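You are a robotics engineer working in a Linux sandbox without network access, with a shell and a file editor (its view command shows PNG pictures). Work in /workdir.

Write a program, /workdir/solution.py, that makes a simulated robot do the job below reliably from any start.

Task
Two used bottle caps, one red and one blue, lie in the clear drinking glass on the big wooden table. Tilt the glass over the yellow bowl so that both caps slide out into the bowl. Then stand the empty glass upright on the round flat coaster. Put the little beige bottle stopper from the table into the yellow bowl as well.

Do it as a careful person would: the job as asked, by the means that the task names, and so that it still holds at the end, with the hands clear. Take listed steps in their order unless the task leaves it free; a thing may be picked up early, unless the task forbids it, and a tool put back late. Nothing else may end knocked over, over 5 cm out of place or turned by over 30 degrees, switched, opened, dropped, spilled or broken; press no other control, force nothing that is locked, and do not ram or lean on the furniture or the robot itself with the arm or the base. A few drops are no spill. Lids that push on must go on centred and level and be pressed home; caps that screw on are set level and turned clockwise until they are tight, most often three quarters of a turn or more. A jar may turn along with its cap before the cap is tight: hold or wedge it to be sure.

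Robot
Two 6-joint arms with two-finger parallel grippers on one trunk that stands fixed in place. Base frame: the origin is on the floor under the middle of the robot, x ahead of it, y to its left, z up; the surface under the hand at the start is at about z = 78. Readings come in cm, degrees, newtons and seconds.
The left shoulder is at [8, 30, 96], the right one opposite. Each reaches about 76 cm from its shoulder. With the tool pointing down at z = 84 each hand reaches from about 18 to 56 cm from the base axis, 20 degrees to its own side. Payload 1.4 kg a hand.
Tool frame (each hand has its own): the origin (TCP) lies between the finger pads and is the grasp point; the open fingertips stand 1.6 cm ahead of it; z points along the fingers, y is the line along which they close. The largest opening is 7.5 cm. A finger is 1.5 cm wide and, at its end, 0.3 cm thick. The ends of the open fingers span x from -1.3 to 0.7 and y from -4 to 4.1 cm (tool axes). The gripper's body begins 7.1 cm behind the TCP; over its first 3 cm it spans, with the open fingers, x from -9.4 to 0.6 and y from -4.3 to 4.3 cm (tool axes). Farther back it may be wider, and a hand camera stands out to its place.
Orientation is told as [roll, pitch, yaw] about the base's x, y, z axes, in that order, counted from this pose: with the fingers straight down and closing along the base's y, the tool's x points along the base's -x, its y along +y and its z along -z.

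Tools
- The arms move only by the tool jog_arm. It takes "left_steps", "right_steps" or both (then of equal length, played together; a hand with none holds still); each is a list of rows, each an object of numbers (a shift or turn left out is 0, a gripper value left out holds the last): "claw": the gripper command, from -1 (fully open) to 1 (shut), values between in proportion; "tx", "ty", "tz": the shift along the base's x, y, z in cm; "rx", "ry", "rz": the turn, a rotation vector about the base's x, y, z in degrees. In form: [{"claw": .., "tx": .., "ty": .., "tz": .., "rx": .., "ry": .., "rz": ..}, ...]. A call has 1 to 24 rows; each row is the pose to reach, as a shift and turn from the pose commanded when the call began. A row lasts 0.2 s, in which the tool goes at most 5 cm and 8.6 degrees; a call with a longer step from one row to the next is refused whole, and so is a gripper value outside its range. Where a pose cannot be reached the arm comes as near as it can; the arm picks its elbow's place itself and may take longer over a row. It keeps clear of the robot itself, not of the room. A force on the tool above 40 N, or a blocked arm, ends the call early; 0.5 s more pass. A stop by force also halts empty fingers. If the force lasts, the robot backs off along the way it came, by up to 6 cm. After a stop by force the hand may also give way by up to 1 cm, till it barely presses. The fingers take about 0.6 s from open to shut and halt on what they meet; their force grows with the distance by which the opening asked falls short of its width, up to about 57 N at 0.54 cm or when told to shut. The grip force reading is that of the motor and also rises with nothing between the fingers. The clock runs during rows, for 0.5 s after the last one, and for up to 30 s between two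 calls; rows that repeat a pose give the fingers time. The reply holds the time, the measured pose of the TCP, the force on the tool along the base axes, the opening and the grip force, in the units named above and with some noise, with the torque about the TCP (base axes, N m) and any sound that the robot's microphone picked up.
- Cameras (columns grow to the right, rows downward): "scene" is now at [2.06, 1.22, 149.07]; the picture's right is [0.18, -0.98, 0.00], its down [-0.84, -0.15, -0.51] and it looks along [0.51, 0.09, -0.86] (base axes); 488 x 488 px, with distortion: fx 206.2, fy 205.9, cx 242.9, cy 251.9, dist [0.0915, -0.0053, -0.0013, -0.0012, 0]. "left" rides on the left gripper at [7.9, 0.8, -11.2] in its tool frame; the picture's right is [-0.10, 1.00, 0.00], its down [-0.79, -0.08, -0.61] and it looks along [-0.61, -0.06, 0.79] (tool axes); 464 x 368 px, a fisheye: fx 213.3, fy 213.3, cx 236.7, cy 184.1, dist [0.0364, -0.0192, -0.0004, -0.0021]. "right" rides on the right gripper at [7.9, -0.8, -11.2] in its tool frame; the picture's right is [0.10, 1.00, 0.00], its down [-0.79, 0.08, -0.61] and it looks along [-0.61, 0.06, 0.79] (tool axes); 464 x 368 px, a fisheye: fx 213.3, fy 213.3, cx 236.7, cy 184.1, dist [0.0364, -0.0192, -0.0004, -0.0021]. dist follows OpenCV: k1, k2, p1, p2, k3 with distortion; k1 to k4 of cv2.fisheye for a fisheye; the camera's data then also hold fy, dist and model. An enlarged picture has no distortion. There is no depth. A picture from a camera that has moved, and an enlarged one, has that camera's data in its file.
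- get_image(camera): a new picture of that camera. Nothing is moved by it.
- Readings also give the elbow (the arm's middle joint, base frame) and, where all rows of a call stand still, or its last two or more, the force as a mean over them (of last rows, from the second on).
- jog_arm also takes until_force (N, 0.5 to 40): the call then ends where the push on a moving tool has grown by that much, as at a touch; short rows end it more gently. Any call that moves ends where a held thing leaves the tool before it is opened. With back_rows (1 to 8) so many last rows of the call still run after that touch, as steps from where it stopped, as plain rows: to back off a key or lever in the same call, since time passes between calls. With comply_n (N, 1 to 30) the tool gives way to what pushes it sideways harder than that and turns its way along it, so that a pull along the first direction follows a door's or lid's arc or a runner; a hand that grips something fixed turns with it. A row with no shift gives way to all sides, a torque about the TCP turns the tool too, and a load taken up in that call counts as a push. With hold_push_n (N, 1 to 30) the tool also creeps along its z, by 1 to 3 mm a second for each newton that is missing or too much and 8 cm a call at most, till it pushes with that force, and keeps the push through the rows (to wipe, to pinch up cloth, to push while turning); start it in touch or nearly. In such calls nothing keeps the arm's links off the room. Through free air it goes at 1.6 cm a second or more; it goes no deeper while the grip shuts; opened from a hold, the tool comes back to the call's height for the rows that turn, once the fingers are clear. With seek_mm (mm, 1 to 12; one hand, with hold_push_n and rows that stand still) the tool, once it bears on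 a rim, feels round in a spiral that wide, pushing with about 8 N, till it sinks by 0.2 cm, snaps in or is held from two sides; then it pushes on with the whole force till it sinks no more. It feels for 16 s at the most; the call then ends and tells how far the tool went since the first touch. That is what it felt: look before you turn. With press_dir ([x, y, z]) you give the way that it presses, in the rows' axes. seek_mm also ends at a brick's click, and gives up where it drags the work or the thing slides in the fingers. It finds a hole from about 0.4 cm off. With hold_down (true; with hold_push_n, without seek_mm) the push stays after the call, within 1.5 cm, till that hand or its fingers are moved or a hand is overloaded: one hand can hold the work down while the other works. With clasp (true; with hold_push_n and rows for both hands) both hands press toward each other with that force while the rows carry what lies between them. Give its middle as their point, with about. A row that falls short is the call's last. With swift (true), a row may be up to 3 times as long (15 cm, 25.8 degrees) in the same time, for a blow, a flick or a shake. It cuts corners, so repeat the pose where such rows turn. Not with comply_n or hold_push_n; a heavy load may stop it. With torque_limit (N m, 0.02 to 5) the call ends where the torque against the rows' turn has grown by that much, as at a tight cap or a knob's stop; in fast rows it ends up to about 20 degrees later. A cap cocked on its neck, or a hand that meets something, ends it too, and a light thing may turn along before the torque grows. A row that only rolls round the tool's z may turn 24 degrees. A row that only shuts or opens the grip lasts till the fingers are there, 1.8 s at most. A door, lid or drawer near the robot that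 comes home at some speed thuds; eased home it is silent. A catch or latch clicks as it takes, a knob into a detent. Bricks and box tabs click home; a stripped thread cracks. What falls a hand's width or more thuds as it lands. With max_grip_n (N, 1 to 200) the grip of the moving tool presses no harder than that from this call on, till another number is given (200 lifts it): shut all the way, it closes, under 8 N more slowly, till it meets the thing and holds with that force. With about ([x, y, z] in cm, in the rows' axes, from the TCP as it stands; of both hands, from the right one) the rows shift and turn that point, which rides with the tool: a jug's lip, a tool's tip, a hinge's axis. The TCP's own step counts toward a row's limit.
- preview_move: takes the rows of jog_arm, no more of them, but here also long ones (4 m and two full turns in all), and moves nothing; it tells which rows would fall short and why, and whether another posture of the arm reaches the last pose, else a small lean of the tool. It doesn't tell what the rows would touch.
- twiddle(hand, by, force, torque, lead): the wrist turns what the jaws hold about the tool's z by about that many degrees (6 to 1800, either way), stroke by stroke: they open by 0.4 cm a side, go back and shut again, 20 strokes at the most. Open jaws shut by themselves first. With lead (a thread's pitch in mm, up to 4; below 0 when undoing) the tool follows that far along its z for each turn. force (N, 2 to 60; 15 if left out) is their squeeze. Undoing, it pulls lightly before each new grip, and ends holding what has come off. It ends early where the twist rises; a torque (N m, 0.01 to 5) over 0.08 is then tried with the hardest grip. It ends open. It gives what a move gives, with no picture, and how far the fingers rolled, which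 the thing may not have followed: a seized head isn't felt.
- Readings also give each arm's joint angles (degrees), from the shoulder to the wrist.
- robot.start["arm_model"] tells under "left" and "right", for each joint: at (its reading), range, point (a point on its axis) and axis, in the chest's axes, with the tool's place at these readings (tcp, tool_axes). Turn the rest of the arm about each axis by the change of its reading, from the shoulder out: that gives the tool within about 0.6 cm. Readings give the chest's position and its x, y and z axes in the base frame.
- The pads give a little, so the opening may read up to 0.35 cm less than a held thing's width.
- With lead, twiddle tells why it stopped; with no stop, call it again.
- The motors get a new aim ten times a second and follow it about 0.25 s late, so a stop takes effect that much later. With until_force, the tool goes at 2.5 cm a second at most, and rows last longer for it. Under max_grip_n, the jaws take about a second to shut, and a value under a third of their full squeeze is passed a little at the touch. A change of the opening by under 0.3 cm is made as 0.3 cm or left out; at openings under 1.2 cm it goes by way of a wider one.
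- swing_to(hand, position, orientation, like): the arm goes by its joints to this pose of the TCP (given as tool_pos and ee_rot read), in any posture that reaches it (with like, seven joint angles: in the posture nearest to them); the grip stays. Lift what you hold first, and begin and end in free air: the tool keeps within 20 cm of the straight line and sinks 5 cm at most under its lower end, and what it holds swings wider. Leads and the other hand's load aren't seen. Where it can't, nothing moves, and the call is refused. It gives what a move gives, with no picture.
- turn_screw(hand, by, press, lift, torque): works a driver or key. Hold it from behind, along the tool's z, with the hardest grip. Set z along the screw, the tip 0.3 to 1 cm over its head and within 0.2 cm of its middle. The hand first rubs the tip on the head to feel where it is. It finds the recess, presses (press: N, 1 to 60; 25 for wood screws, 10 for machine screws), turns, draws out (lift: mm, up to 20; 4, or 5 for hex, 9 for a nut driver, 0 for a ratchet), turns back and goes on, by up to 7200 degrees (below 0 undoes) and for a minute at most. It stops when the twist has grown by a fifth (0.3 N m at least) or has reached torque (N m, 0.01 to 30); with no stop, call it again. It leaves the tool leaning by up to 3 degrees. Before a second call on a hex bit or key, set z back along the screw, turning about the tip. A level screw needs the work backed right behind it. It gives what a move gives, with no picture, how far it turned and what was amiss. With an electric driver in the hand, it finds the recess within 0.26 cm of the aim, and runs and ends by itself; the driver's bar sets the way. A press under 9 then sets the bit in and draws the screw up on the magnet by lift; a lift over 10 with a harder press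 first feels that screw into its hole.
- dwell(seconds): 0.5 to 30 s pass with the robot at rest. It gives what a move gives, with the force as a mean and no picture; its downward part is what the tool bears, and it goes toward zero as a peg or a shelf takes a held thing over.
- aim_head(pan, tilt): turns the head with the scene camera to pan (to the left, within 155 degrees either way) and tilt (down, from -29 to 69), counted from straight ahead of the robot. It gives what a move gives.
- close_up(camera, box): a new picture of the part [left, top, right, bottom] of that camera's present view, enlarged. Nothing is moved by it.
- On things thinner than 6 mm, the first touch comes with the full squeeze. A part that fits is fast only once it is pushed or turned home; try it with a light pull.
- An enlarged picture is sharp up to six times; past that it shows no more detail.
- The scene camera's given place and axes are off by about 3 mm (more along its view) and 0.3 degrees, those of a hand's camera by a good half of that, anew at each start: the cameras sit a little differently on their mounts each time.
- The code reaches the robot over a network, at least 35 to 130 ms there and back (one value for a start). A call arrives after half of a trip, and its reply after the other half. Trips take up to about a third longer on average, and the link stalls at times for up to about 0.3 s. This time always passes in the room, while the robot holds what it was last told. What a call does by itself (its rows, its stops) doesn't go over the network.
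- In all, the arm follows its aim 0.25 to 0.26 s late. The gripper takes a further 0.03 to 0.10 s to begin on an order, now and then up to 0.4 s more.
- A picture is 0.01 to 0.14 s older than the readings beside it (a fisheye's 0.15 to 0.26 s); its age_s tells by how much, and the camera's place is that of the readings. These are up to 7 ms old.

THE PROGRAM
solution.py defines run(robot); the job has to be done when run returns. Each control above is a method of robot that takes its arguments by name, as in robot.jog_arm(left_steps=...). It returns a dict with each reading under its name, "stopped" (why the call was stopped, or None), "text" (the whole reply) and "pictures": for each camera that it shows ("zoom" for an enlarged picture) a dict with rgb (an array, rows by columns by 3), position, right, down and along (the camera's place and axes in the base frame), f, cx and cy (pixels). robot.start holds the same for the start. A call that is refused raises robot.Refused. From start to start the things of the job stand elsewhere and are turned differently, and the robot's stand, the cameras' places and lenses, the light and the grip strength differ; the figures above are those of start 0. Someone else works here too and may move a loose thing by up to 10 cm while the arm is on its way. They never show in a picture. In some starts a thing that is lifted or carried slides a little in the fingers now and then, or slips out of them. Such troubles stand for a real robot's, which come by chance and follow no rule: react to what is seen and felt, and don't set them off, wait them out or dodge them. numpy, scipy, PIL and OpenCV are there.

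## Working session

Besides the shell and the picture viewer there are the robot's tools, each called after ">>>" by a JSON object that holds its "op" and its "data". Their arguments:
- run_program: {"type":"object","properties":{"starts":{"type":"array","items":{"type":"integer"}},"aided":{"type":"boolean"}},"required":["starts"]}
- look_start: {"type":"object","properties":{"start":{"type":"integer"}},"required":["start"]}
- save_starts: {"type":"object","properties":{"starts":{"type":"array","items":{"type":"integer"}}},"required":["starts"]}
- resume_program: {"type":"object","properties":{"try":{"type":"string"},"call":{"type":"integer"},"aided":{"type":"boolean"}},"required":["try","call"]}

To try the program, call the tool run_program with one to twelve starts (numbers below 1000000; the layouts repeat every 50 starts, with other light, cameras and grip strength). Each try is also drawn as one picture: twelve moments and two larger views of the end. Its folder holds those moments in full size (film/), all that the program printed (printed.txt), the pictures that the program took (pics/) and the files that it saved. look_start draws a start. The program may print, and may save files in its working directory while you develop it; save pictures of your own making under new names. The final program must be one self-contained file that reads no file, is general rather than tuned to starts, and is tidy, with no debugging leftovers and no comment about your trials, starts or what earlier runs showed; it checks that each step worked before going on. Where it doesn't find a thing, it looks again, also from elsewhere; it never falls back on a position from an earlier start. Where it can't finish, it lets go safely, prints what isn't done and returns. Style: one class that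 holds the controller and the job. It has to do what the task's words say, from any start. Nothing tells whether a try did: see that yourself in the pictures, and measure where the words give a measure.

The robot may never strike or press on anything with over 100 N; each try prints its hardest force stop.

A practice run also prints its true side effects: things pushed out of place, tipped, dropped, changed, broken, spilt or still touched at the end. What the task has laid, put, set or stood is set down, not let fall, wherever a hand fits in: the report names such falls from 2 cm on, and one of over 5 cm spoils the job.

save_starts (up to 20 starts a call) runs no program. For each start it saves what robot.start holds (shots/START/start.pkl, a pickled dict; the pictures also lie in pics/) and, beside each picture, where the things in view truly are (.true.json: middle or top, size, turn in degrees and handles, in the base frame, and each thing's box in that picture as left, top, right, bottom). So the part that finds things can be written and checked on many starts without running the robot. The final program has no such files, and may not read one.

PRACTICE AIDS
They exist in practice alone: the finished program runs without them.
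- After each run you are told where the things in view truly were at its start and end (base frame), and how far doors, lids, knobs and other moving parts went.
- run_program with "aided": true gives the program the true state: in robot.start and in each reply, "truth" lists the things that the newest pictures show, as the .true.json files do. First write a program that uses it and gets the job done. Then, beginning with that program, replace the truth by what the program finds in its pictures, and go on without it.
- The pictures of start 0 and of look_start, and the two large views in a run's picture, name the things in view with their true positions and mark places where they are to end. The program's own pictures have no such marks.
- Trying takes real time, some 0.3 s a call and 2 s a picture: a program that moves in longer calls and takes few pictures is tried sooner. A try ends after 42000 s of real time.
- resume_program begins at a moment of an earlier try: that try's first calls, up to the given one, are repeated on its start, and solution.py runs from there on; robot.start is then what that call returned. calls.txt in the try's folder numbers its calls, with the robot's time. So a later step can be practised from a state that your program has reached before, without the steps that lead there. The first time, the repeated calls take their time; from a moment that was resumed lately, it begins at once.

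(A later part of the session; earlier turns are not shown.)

View /workdir/runs/031_start42/film.png

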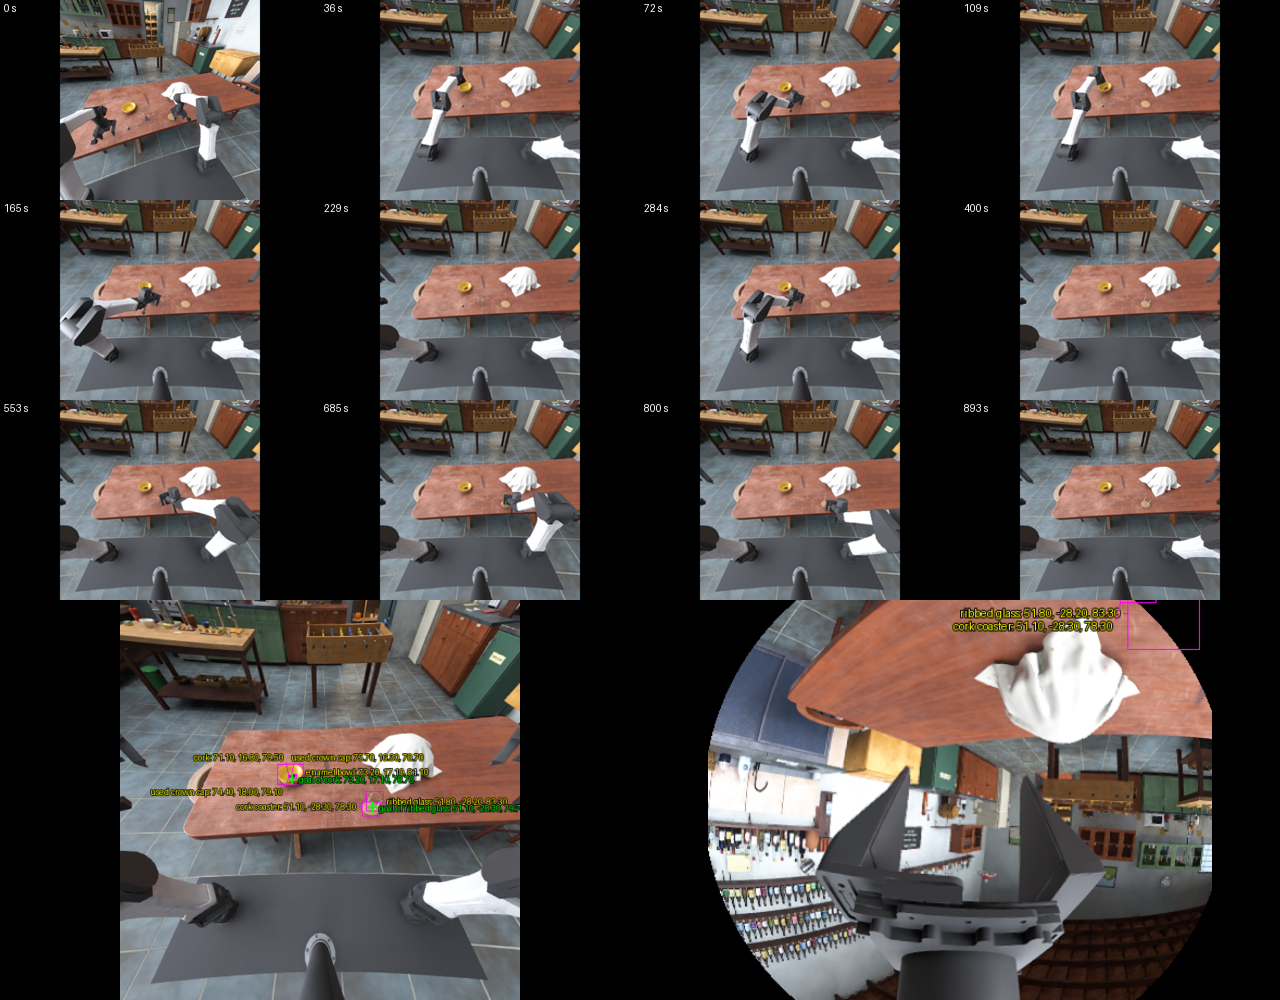

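View /workdir/v/m0.png

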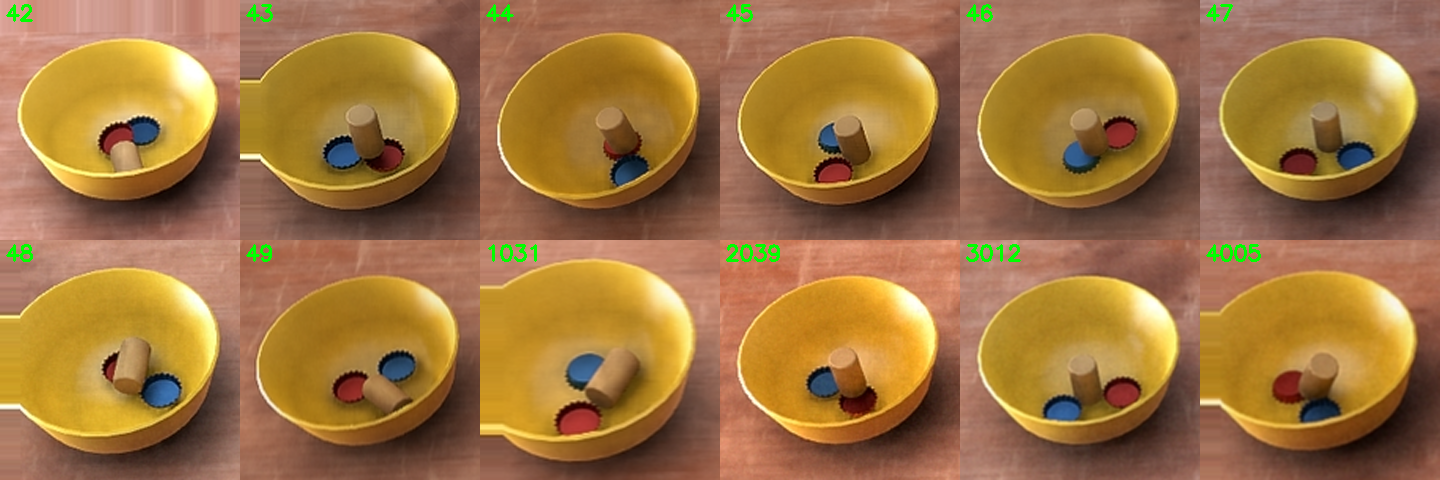

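```bash
cd /workdir && wc -l main.py && md5sum main.py solution.py && sed -n 1,420p main.py
```

```text
1402 main.py
21c30cb747944d510ca8385987a20943  main.py
21c30cb747944d510ca8385987a20943  solution.py
"""Pour two bottle caps from a glass into a bowl, stand the glass on a coaster and
put a cork into the bowl.

The head camera finds the things and maps the grain of the table top. Matching a
hand camera's picture with that map tells where the hand truly is. Poses are 4 x 4
matrices in the base frame, lengths are in cm and angles in degrees.
"""
import collections
import functools
import itertools

import cv2
import numpy as np
from scipy.optimize import least_squares
from scipy.spatial.transform import Rotation

HANDS = ("left", "right")
CAPS = ("red cap", "blue cap")
TABLE = 78.0
# Things as solids of revolution: radius at the foot, radius at the top, height.
# The glass goes by another name, and by the room that it takes, if it falls over.
SOLIDS = {
    "glass": (2.5, 3.35, 9.3),
    "fallen glass": (5.0, 5.0, 6.5),
    "bowl": (4.4, 7.35, 6.1),
    "coaster": (4.7, 4.7, 0.6),
    "cork": (1.1, 1.1, 3.8),
    **dict.fromkeys(CAPS, (1.42, 1.42, 0.6)),
}
BOWL_FLOOR = 0.45
# The colour class of each opaque thing.
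COLOUR = {"bowl": "yellow", "coaster": "tan", "cork": "tan", "red cap": "red", "blue cap": "blue"}
# The least score at which a thing counts as found.
FOUND = {"glass": 0.33, "fallen glass": 0.2, "bowl": 0.3, "coaster": 0.4, "cork": 0.55,
         **dict.fromkeys(CAPS, 0.3)}
OPENING = 7.5
# Joint angles out of the head camera's way; and, without the first, high over the table.
PARKED = np.array([-35.0, 0.0, 70.0, 60.0, 90.0, 0.0])
LOOKOUT = np.array([35.0, 50.0, 80.0, 90.0, 0.0])
# How far each joint trails its command; and, for each cm of the tool's lever about it,
# how much farther it trails and how far it sags under the glass.
FRICTION = np.array([0.2, 0.0, 0.2, 0.35, 0.2, 0.25])
DRAG = np.array([0.0, 0.015, 0.006, 0.004, 0.034, 0.0])
SAG = np.array([0.0, 0.009, 0.012, 0.063, 0.067, 0.0])
# With the elbow folded less than this, the hand's height is hard to control.
SURE_FOLD = 35
# The map of the table top: its corner, the side of a cell and its size in cells.
MAP_CORNER, CELL, MAP_SIZE = np.array([15.0, -70.0]), 0.125, (720, 1120)


# ---------------------------------------------------------------- geometry

def shift(x=0.0, y=0.0, z=0.0):
    pose = np.eye(4)
    pose[:3, 3] = x, y, z
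    return pose


def turn(axis, angle):
    """The turn about the x, y or z axis."""
    i, j = {"x": (1, 2), "y": (2, 0), "z": (0, 1)}[axis]
    pose = np.eye(4)
    pose[i, i] = pose[j, j] = np.cos(np.radians(angle))
    pose[j, i] = np.sin(np.radians(angle))
    pose[i, j] = -pose[j, i]
    return pose


def apply(pose, points):
    return np.asarray(points, float) @ pose[:3, :3].T + pose[:3, 3]


def difference(start, end):
    """The shift and the rotation vector that lead from one pose to another."""
    spin = Rotation.from_matrix(end[:3, :3] @ start[:3, :3].T).as_rotvec(degrees=True)
    return np.r_[end[:3, 3] - start[:3, 3], spin]


def displaced(pose, change):
    """The pose, shifted and turned about its own origin."""
    result = pose.copy()
    result[:3, 3] += change[:3]
    result[:3, :3] = Rotation.from_rotvec(change[3:], degrees=True).as_matrix() @ pose[:3, :3]
    return result


def as_row(change):
    return dict(zip(("tx", "ty", "tz", "rx", "ry", "rz"), change.tolist()))


def row_count(change, step, angle):
    return int(max(np.linalg.norm(change[:3]) / step, np.linalg.norm(change[3:]) / angle)) + 1


def tilt_of(pose):
    return np.degrees(np.arccos(np.clip(pose[2, 2], -1, 1)))


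@functools.lru_cache(maxsize=None)
def solid_points(name, rings=2, count=24):
    """Points on the wall of a thing that stands at the origin."""
    foot, top, height = SOLIDS[name]
    angle = np.linspace(0, 2 * np.pi, count, endpoint=False)
    return np.vstack([
        np.c_[r * np.cos(angle), r * np.sin(angle), np.full(count, z)]
        for r, z in zip(np.linspace(foot, top, rings), np.linspace(0, height, rings))])


def lying_points(name, direction):
    """Points on the wall of a cylinder that lies on the origin, with its axis in this direction."""
    radius, _, height = SOLIDS[name]
    return apply(shift(z=radius) @ turn("z", direction) @ turn("y", 90) @ shift(z=-height / 2), solid_points(name))


def fallen_pose(place, direction):
    """The pose of a glass that lies with its middle over place and its mouth in this direction."""
    return shift(*place) @ turn("z", direction) @ shift(z=2.9) @ turn("y", 86) @ shift(z=-SOLIDS["glass"][2] / 2)


@functools.lru_cache(maxsize=None)
def hand_points(gap):
    """Points on the fingers, the gripper's body and the camera, in the tool frame."""
    points = []
    for z in np.linspace(1.6, -7.1, 10):
        edge = np.interp(-z, [-1.6, 2.5, 3.6, 4.5, 5.8], [-0.6, -3.9, -6.0, -8.0, -8.9])
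        thick = np.interp(-z, [-1.6, 5.8], [0.3, 2.7])
        across = np.linspace(edge, 0.7, int((0.7 - edge) / 1.5) + 2)
        faces = [gap / 2, -gap / 2, gap / 2 + thick, -gap / 2 - thick]
        points += itertools.product(across, faces, [z])
    points += itertools.product(np.linspace(-9.4, 0.6, 7), np.linspace(-4.3, 4.3, 7), [-7.1, -9.0])
    points += [(-4.4 + 3.2 * np.cos(a), 3.2 * np.sin(a), z)
               for a in np.arange(10) * np.pi / 5 for z in np.arange(-10.0, -21.0, -2.0)]
    points += itertools.product(np.arange(-1.0, 8.0, 1.5), [-1.0, 1.0], [-11.3, -12.7])
    points += itertools.product([6.9, 8.6, 10.3], [-2.1, 0.0, 2.1], [-10.5, -12.1, -13.7])
    return np.array(points)


def distance_to(name, place, points):
    """Signed distance of points from a standing thing; the bowl is hollow."""
    foot, top, height = SOLIDS[name]
    r = np.hypot(points[:, 0] - place[0], points[:, 1] - place[1])
    z = points[:, 2] - place[2]
    if name == "bowl":
        along = np.clip(((r - foot) * (top - foot) + z * height) / ((top - foot) ** 2 + height ** 2), 0, 1)
        return np.hypot(r - foot - along * (top - foot), z - along * height) - 0.3
    out, over = r - top, z - height
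    return np.where((out > 0) & (over > 0), np.hypot(out, over), np.maximum(out, over))


# ---------------------------------------------------------------- pictures

def camera_pose(picture):
    pose = shift(*picture["position"])
    axes = np.column_stack([picture[key] for key in ("right", "down", "along")])
    pose[:3, :3] = Rotation.from_matrix(axes).as_matrix()
    return pose


def project(picture, points):
    """Pixels of points of the base frame; those far off the lens's axis get -1."""
    local = apply(np.linalg.inv(picture["pose"]), points)
    x, y, z = local[..., 0], local[..., 1], local[..., 2]
    visible = z > 0.4 * np.linalg.norm(local, axis=-1)
    u, v = x / np.maximum(z, 1e-3), y / np.maximum(z, 1e-3)
    r2 = u * u + v * v + 1e-12
    if picture.get("model") == "fisheye":
        angle = np.arctan(np.sqrt(r2))
        gain = angle * np.polyval([*picture["dist"][::-1], 1], angle ** 2) / np.sqrt(r2)
        u, v = u * gain, v * gain
    elif picture.get("model") == "radial":
        k1, k2, p1, p2, k3 = picture["dist"]
        gain = np.polyval([k3, k2, k1, 1], r2)
        u, v = (u * gain + 2 * p1 * u * v + p2 * (r2 + 2 * u * u),
                v * gain + p1 * (r2 + 2 * v * v) + 2 * p2 * u * v)
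    pixels = np.stack([picture["cx"] + picture["f"] * u,
                       picture["cy"] + picture.get("fy", picture["f"]) * v], -1)
    return np.where(visible[..., None], pixels, -1.0)


def level_grid(corner, size, z, cell=CELL):
    x, y = np.meshgrid(*[c + cell * np.arange(n) for c, n in zip(corner, size)], indexing="ij")
    return np.dstack([x, y, np.full_like(x, z)])


def sample(picture, layer, points):
    """The values of a picture's layer at a grid of points; zero where it doesn't reach."""
    pixels = project(picture, points).astype(np.float32)
    return cv2.remap(layer.astype(np.float32), pixels[..., 0], pixels[..., 1], cv2.INTER_LINEAR)


def through(picture, points, z):
    """Where the camera's rays through points meet the level z."""
    eye = picture["pose"][:3, 3]
    rays = np.asarray(points, float) - eye
    return eye + rays * (z - eye[2]) / np.minimum(rays[..., 2:], -1e-3)


def silhouette(picture, points):
    """The mask of the pixels that the hull of these points covers."""
    pixels = project(picture, points)
    mask = np.zeros(picture["rgb"].shape[:2], np.uint8)
    pixels = pixels[(pixels != -1).any(axis=1)]
    if len(pixels):
        cv2.fillConvexPoly(mask, cv2.convexHull(pixels.round().astype(np.int32)), 1)
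    return mask > 0


def layers(picture):
    """Brightness and colour classes, taken relative to the wood in the same picture."""
    rgb = cv2.GaussianBlur(picture["rgb"].astype(np.float32), (0, 0), 0.9) + 4
    warm, sallow = np.log(rgb[..., 0] / rgb[..., 1]), np.log(rgb[..., 1] / rgb[..., 2])
    lit = rgb.max(axis=2) > 45
    likely = lit & (warm > 0.15) & (sallow < 0.8 * warm + 0.08) & (sallow > -0.1)
    usual = [np.median(a[likely]) if likely.sum() > 500 else b for a, b in ((warm, 0.37), (sallow, 0.2))]
    warm, sallow = warm - usual[0], sallow - usual[1]
    yellow = sallow - 0.6 * warm
    grey = np.log(picture["rgb"].astype(np.float32) @ np.float32([0.3, 0.5, 0.2]) + 8)
    return {
        "grey": grey,
        "ruddy": warm - 0.12 * sallow,
        "wood": lit & (abs(yellow) < 0.135) & (warm > -0.22) & (warm < 0.3),
        "tan": (yellow >= 0.135) & (yellow < 0.48) & (warm > -0.27) & (rgb[..., 0] > 30),
        "yellow": lit & (yellow >= 0.42) & (warm > -0.3),
        "red": lit & (warm > 0.33) & (sallow < 0.5 * warm - 0.12),
        "blue": lit & (warm + sallow < -0.95),
    }


def table_top(picture):
    """The mask of the table top, with the bowl, the coaster and the cork on it."""
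    return picture["wood"] | picture["tan"] | picture["yellow"]


def grain(grey, valid):
    """The fine pattern of the wood with even contrast."""
    weight = valid.astype(np.float32)

    def blur(values, sigma):
        return (cv2.GaussianBlur(values * weight, (0, 0), sigma)
                / (cv2.GaussianBlur(weight, (0, 0), sigma) + 1e-4))

    detail = blur(grey, 0.9) - blur(grey, 7)
    return np.clip(detail / (np.sqrt(blur(detail ** 2, 14)) + 0.004), -3, 3) * weight


def peak(scores):
    """The best score and its place in cells, interpolated."""
    _, best, _, (j, i) = cv2.minMaxLoc(scores)
    place = np.array([i, j], float)
    if not (0 < i < scores.shape[0] - 1 and 0 < j < scores.shape[1] - 1):
        return 0.0, place
    for k, (a, b) in enumerate([(scores[i - 1, j], scores[i + 1, j]), (scores[i, j - 1], scores[i, j + 1])]):
        place[k] += (b - a) / (2 * (2 * best - a - b) + 1e-9)
    return best, place


def outline_kernels(offsets, band):
    """Two sets of weights: for a band just inside the hull of these points and one just outside."""
    half = int((abs(offsets).max() + band) / CELL) + 2
    hull = cv2.convexHull((offsets[:, ::-1] / CELL * 4 + half * 4 + 1.5).round().astype(np.int32))
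    body = cv2.fillConvexPoly(np.zeros((8 * half + 4,) * 2, np.uint8), hull, 1)
    depth = (cv2.distanceTransform(body, cv2.DIST_L2, 5)
             - cv2.distanceTransform(1 - body, cv2.DIST_L2, 5)) * CELL / 4
    bands = (depth > 0) & (depth < band), (depth <= 0) & (depth > -band)
    return [cv2.resize(np.float32(16 * b / b.sum()), (2 * half + 1,) * 2, interpolation=cv2.INTER_AREA)
            for b in bands]


def outline_scores(picture, colour, points, centre, reach):
    """How well a solid, given by points about its foot, fits a colour's outline at the cells around a centre."""
    evidence = 2 * np.float32(picture[colour]) - (picture[colour] | table_top(picture))
    level, cells = TABLE + points[:, 2].max() * 0.6, int(reach / CELL)
    offsets = through(picture, np.r_[centre[:2], TABLE] + points, level)[:, :2] - centre[:2]
    if abs(offsets).max() > 25:
        return np.zeros((2 * cells + 1,) * 2, np.float32)
    kernels = outline_kernels(offsets, 0.9 if abs(points[:, :2]).max() > 3 else 0.5)
    margin = cells + len(kernels[0]) // 2
    seen = sample(picture, evidence, level_grid(centre[:2] - margin * CELL, [2 * margin + 1] * 2, level))
    inside, outside = [cv2.matchTemplate(seen, kernel, cv2.TM_CCORR) for kernel in kernels]
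    return np.minimum((inside - outside) / 2, np.minimum(inside, -outside) + 0.15)


def rim_scores(picture, centre, reach):
    """How well the thin dark ring of a standing glass's rim shows at the cells around a centre."""
    _, radius, height = SOLIDS["glass"]
    cells, half = int(reach / CELL), int(radius / CELL) + 4
    grid = level_grid(centre[:2] - (cells + half) * CELL, [2 * (cells + half) + 1] * 2, centre[2] + height)
    grey = sample(picture, picture["grey"], grid)
    dark = cv2.morphologyEx(grey, cv2.MORPH_BLACKHAT, cv2.getStructuringElement(cv2.MORPH_ELLIPSE, (7, 7)))
    off = abs(np.hypot(*np.mgrid[-half:half + 1, -half:half + 1]) * CELL - (radius - 0.11))
    ring, beside = np.exp(-(off / 0.1) ** 2), np.exp(-((off - 0.42) / 0.1) ** 2)
    kernel = (ring / ring.sum() - beside / beside.sum()).astype(np.float32)
    return cv2.matchTemplate(np.clip(dark / 0.35, 0, 1), kernel, cv2.TM_CCORR)


def best_place(scores, centre):
    """The best of the scores around a centre, and its place on the centre's level."""
    score, at = peak(scores)
    return score, centre + [*(at - len(scores) // 2) * CELL, 0]


def find(picture, name, centre, reach, lying=False, taken=()):
    """Score (1 for a perfect fit), place and direction of a thing; the direction is None unless it lies.

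    In doubt the thing is taken to lie or stand as `lying` says. It is not sought in the
    circles (middle, radius) that are `taken`.
    """
    if name == "glass":
        return (*best_place(rim_scores(picture, centre, reach), centre), None)
    shapes = {None: solid_points(name)}
    if name == "cork":
        shapes.update({direction: lying_points(name, direction) for direction in range(0, 180, 15)})
    rough = outline_scores(picture, COLOUR[name], shapes[None], centre, reach)
    cells = level_grid(centre[:2] - len(rough) // 2 * CELL, rough.shape, TABLE)
    fits, taken = [], list(taken)
    for _ in range(3):
        while taken:
            middle, radius = taken.pop()
            rough[np.linalg.norm(cells - middle, axis=2) < radius] = 0
        spot = best_place(rough, centre)[1]
        fits += [(*best_place(outline_scores(picture, COLOUR[name], points, spot, 2.5), spot), direction)
                 for direction, points in shapes.items()]
        taken.append((spot, 3.0))
    return max(fits, key=lambda fit: fit[0] + 0.15 * ((fit[2] is not None) == lying))


def on_table(picture, place):
    """Whether the table top surrounds a place."""
    return sample(picture, table_top(picture), level_grid(place[:2] - 5, (21, 21), TABLE, 0.5)).mean() > 0.7


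def edge_distances(pictures, grid):
    """How far each cell of the map is from the table's edge, or from anything large that covers the table."""
    top = sum(sample(picture, table_top(picture), grid) for picture in pictures) > 0.5
    _, labels, stats, _ = cv2.connectedComponentsWithStats(np.uint8(~top))
    small = stats[labels, cv2.CC_STAT_AREA] * CELL ** 2 < 150
    return cv2.distanceTransform(np.uint8(top | small), cv2.DIST_L2, 5) * CELL


def line_directions(grey):
    """For each pixel the direction of the edge or thin line there, as a vector of twice its angle."""
    def slope(sigma, dx, dy, scale):
        return cv2.Sobel(cv2.GaussianBlur(grey, (0, 0), sigma), cv2.CV_32F, dx, dy, scale=scale)

    x, y = slope(0.7, 1, 0, 0.125), slope(0.7, 0, 1, 0.125)
    xx, yy, xy = slope(0.9, 2, 0, 0.25), slope(0.9, 0, 2, 0.25), slope(0.9, 1, 1, 0.25)
    field = 0
    for parts, noise in (([y * y - x * x, -2 * x * y, x * x + y * y], 0.008),
                         ([yy * yy - xx * xx, -2 * xy * (xx + yy), xx * xx + yy * yy + 2 * xy * xy], 0.006)):
        tensor = cv2.GaussianBlur(np.dstack(parts), (0, 0), 0.7)
        field = field + tensor[..., :2] / (tensor[..., 2:] + noise ** 2) / 2
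    return field


@functools.lru_cache(maxsize=None)
def glass_lines():
    """Short strokes on and beside the walls, rim and foot of a glass seen along x, and their weights."""
    def wall(side, out, z):
        radius = np.interp(z, [0.5, 4.2, 9.3], [2.5, 2.93, 3.25]) + out
        return -0.15 * radius, side * radius, z

    def ring(radius, z, angle):
        return radius * np.cos(angle), radius * np.sin(angle), z

    arcs = ((3.22, 9.35, 0, 1), (3.22, 9.35, np.pi, 1), (2.4, 0.62, 0, 1), (2.4, 0.7, np.pi, 0.5),
            (2.45, -0.08, np.pi, 1))
    strokes = [(wall(side, out, z), wall(side, out, z + 0.1), weight / 78)
               for side in (-1, 1) for z in np.linspace(0.6, 8.8, 12)
               for out, weight in ((-0.25, 0.5), (0.0, 0.5), (0.4, -1.0))]
    strokes += [(ring(radius, z + up, angle), ring(radius, z + up, angle + 0.03), share * weight / 52)
                for radius, z, half, share in arcs for angle in half + np.linspace(-1.2, 1.2, 8)
                for up, weight in ((-0.4, -0.5), (0.0, 1.0), (0.4, -0.5))]
    return np.array([stroke[:2] for stroke in strokes]), np.array([stroke[2] for stroke in strokes])


def glass_scores(picture, poses):
    """How well a view from the side shows the glass's lines at each of these poses."""
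    strokes, weights = glass_lines()
    field, scores = line_directions(picture["grey"]), []
    for part in np.array_split(np.array(poses), len(poses) // 500 + 1):
        axes, feet = part[:, :3, :3], part[:, :3, 3]
        rays = np.einsum("nji,nj->in", axes, feet - picture["pose"][:3, 3])
        axes = axes @ Rotation.from_rotvec(np.outer(np.arctan2(rays[1], rays[0]), [0, 0, 1])).as_matrix()
        pixels = project(picture, strokes @ axes.transpose(0, 2, 1)[:, None] + feet[:, None, None]).astype(np.float32)
        seen = cv2.remap(field, pixels[:, :, 0].copy(), None, cv2.INTER_LINEAR)
        angle = 2 * np.arctan2(*(pixels[:, :, 1] - pixels[:, :, 0]).T[::-1]).T
        scores.append((seen[..., 0] * np.cos(angle) + seen[..., 1] * np.sin(angle)) @ weights)
    return np.concatenate(scores)


def glass_is_at(picture, place):
    """Whether a view from the side shows the glass standing at place, and no better outline around it."""
    eye = picture["pose"][:2, 3]
    distance = np.linalg.norm(place[:2] - eye)
    bearing = np.degrees(np.arctan2(*(place[:2] - eye)[::-1]))
    tries = list(itertools.product(np.arange(-32.0, 32.1, 0.5), np.arange(max(12.0 - distance, -10.0), 10.0, 0.6)))
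    scores = glass_scores(picture, [shift(*eye, place[2]) @ turn("z", bearing + swing) @ shift(distance + farther)
                                    for swing, farther in tries])
    swing, farther = tries[scores.argmax()]
    return scores.max() > 0.22 and abs(np.radians(swing)) * distance < 0.7 and abs(farther) < 2.3


def glass_slide(picture, pose):
    """How far along its axis a held glass shows from this pose; it may be a little off in other ways too."""
    middle = SOLIDS["glass"][2] / 2
    tries = np.array(list(itertools.product(
        np.arange(-1.0, 1.1, 0.5), np.arange(-0.4, 0.5, 0.2), np.arange(-5.0, 1.1, 0.125), range(-15, 16, 5))))
    scores = glass_scores(picture, [pose @ shift(x, y, z + middle) @ turn("y", lean) @ shift(z=-middle)
                                    for x, y, z, lean in tries])
    scores -= abs(tries) @ [0.05, 0.0, 0.005, 0.003]
    return tries[scores.argmax(), 2] if scores.max() > 0.22 else 0.0


def pale_spots(picture, centre, reach):
    """The three places around a centre where the wood looks palest, as it does through a lying glass."""
    cells = int(2 * reach)
    grid = level_grid(centre[:2] - cells / 2, [2 * cells + 1] * 2, TABLE + 2.9, 0.5)
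    wood = cv2.erode(np.float32(picture["wood"]), np.ones((5, 5)))
    ruddy, share = [sample(picture, cv2.GaussianBlur(a, (0, 0), 1.5), grid) for a in (picture["ruddy"] * wood, wood)]
    wide, narrow = [cv2.GaussianBlur(np.dstack([ruddy, share]), (0, 0), sigma) + 1e-4 for sigma in (12, 4)]
```

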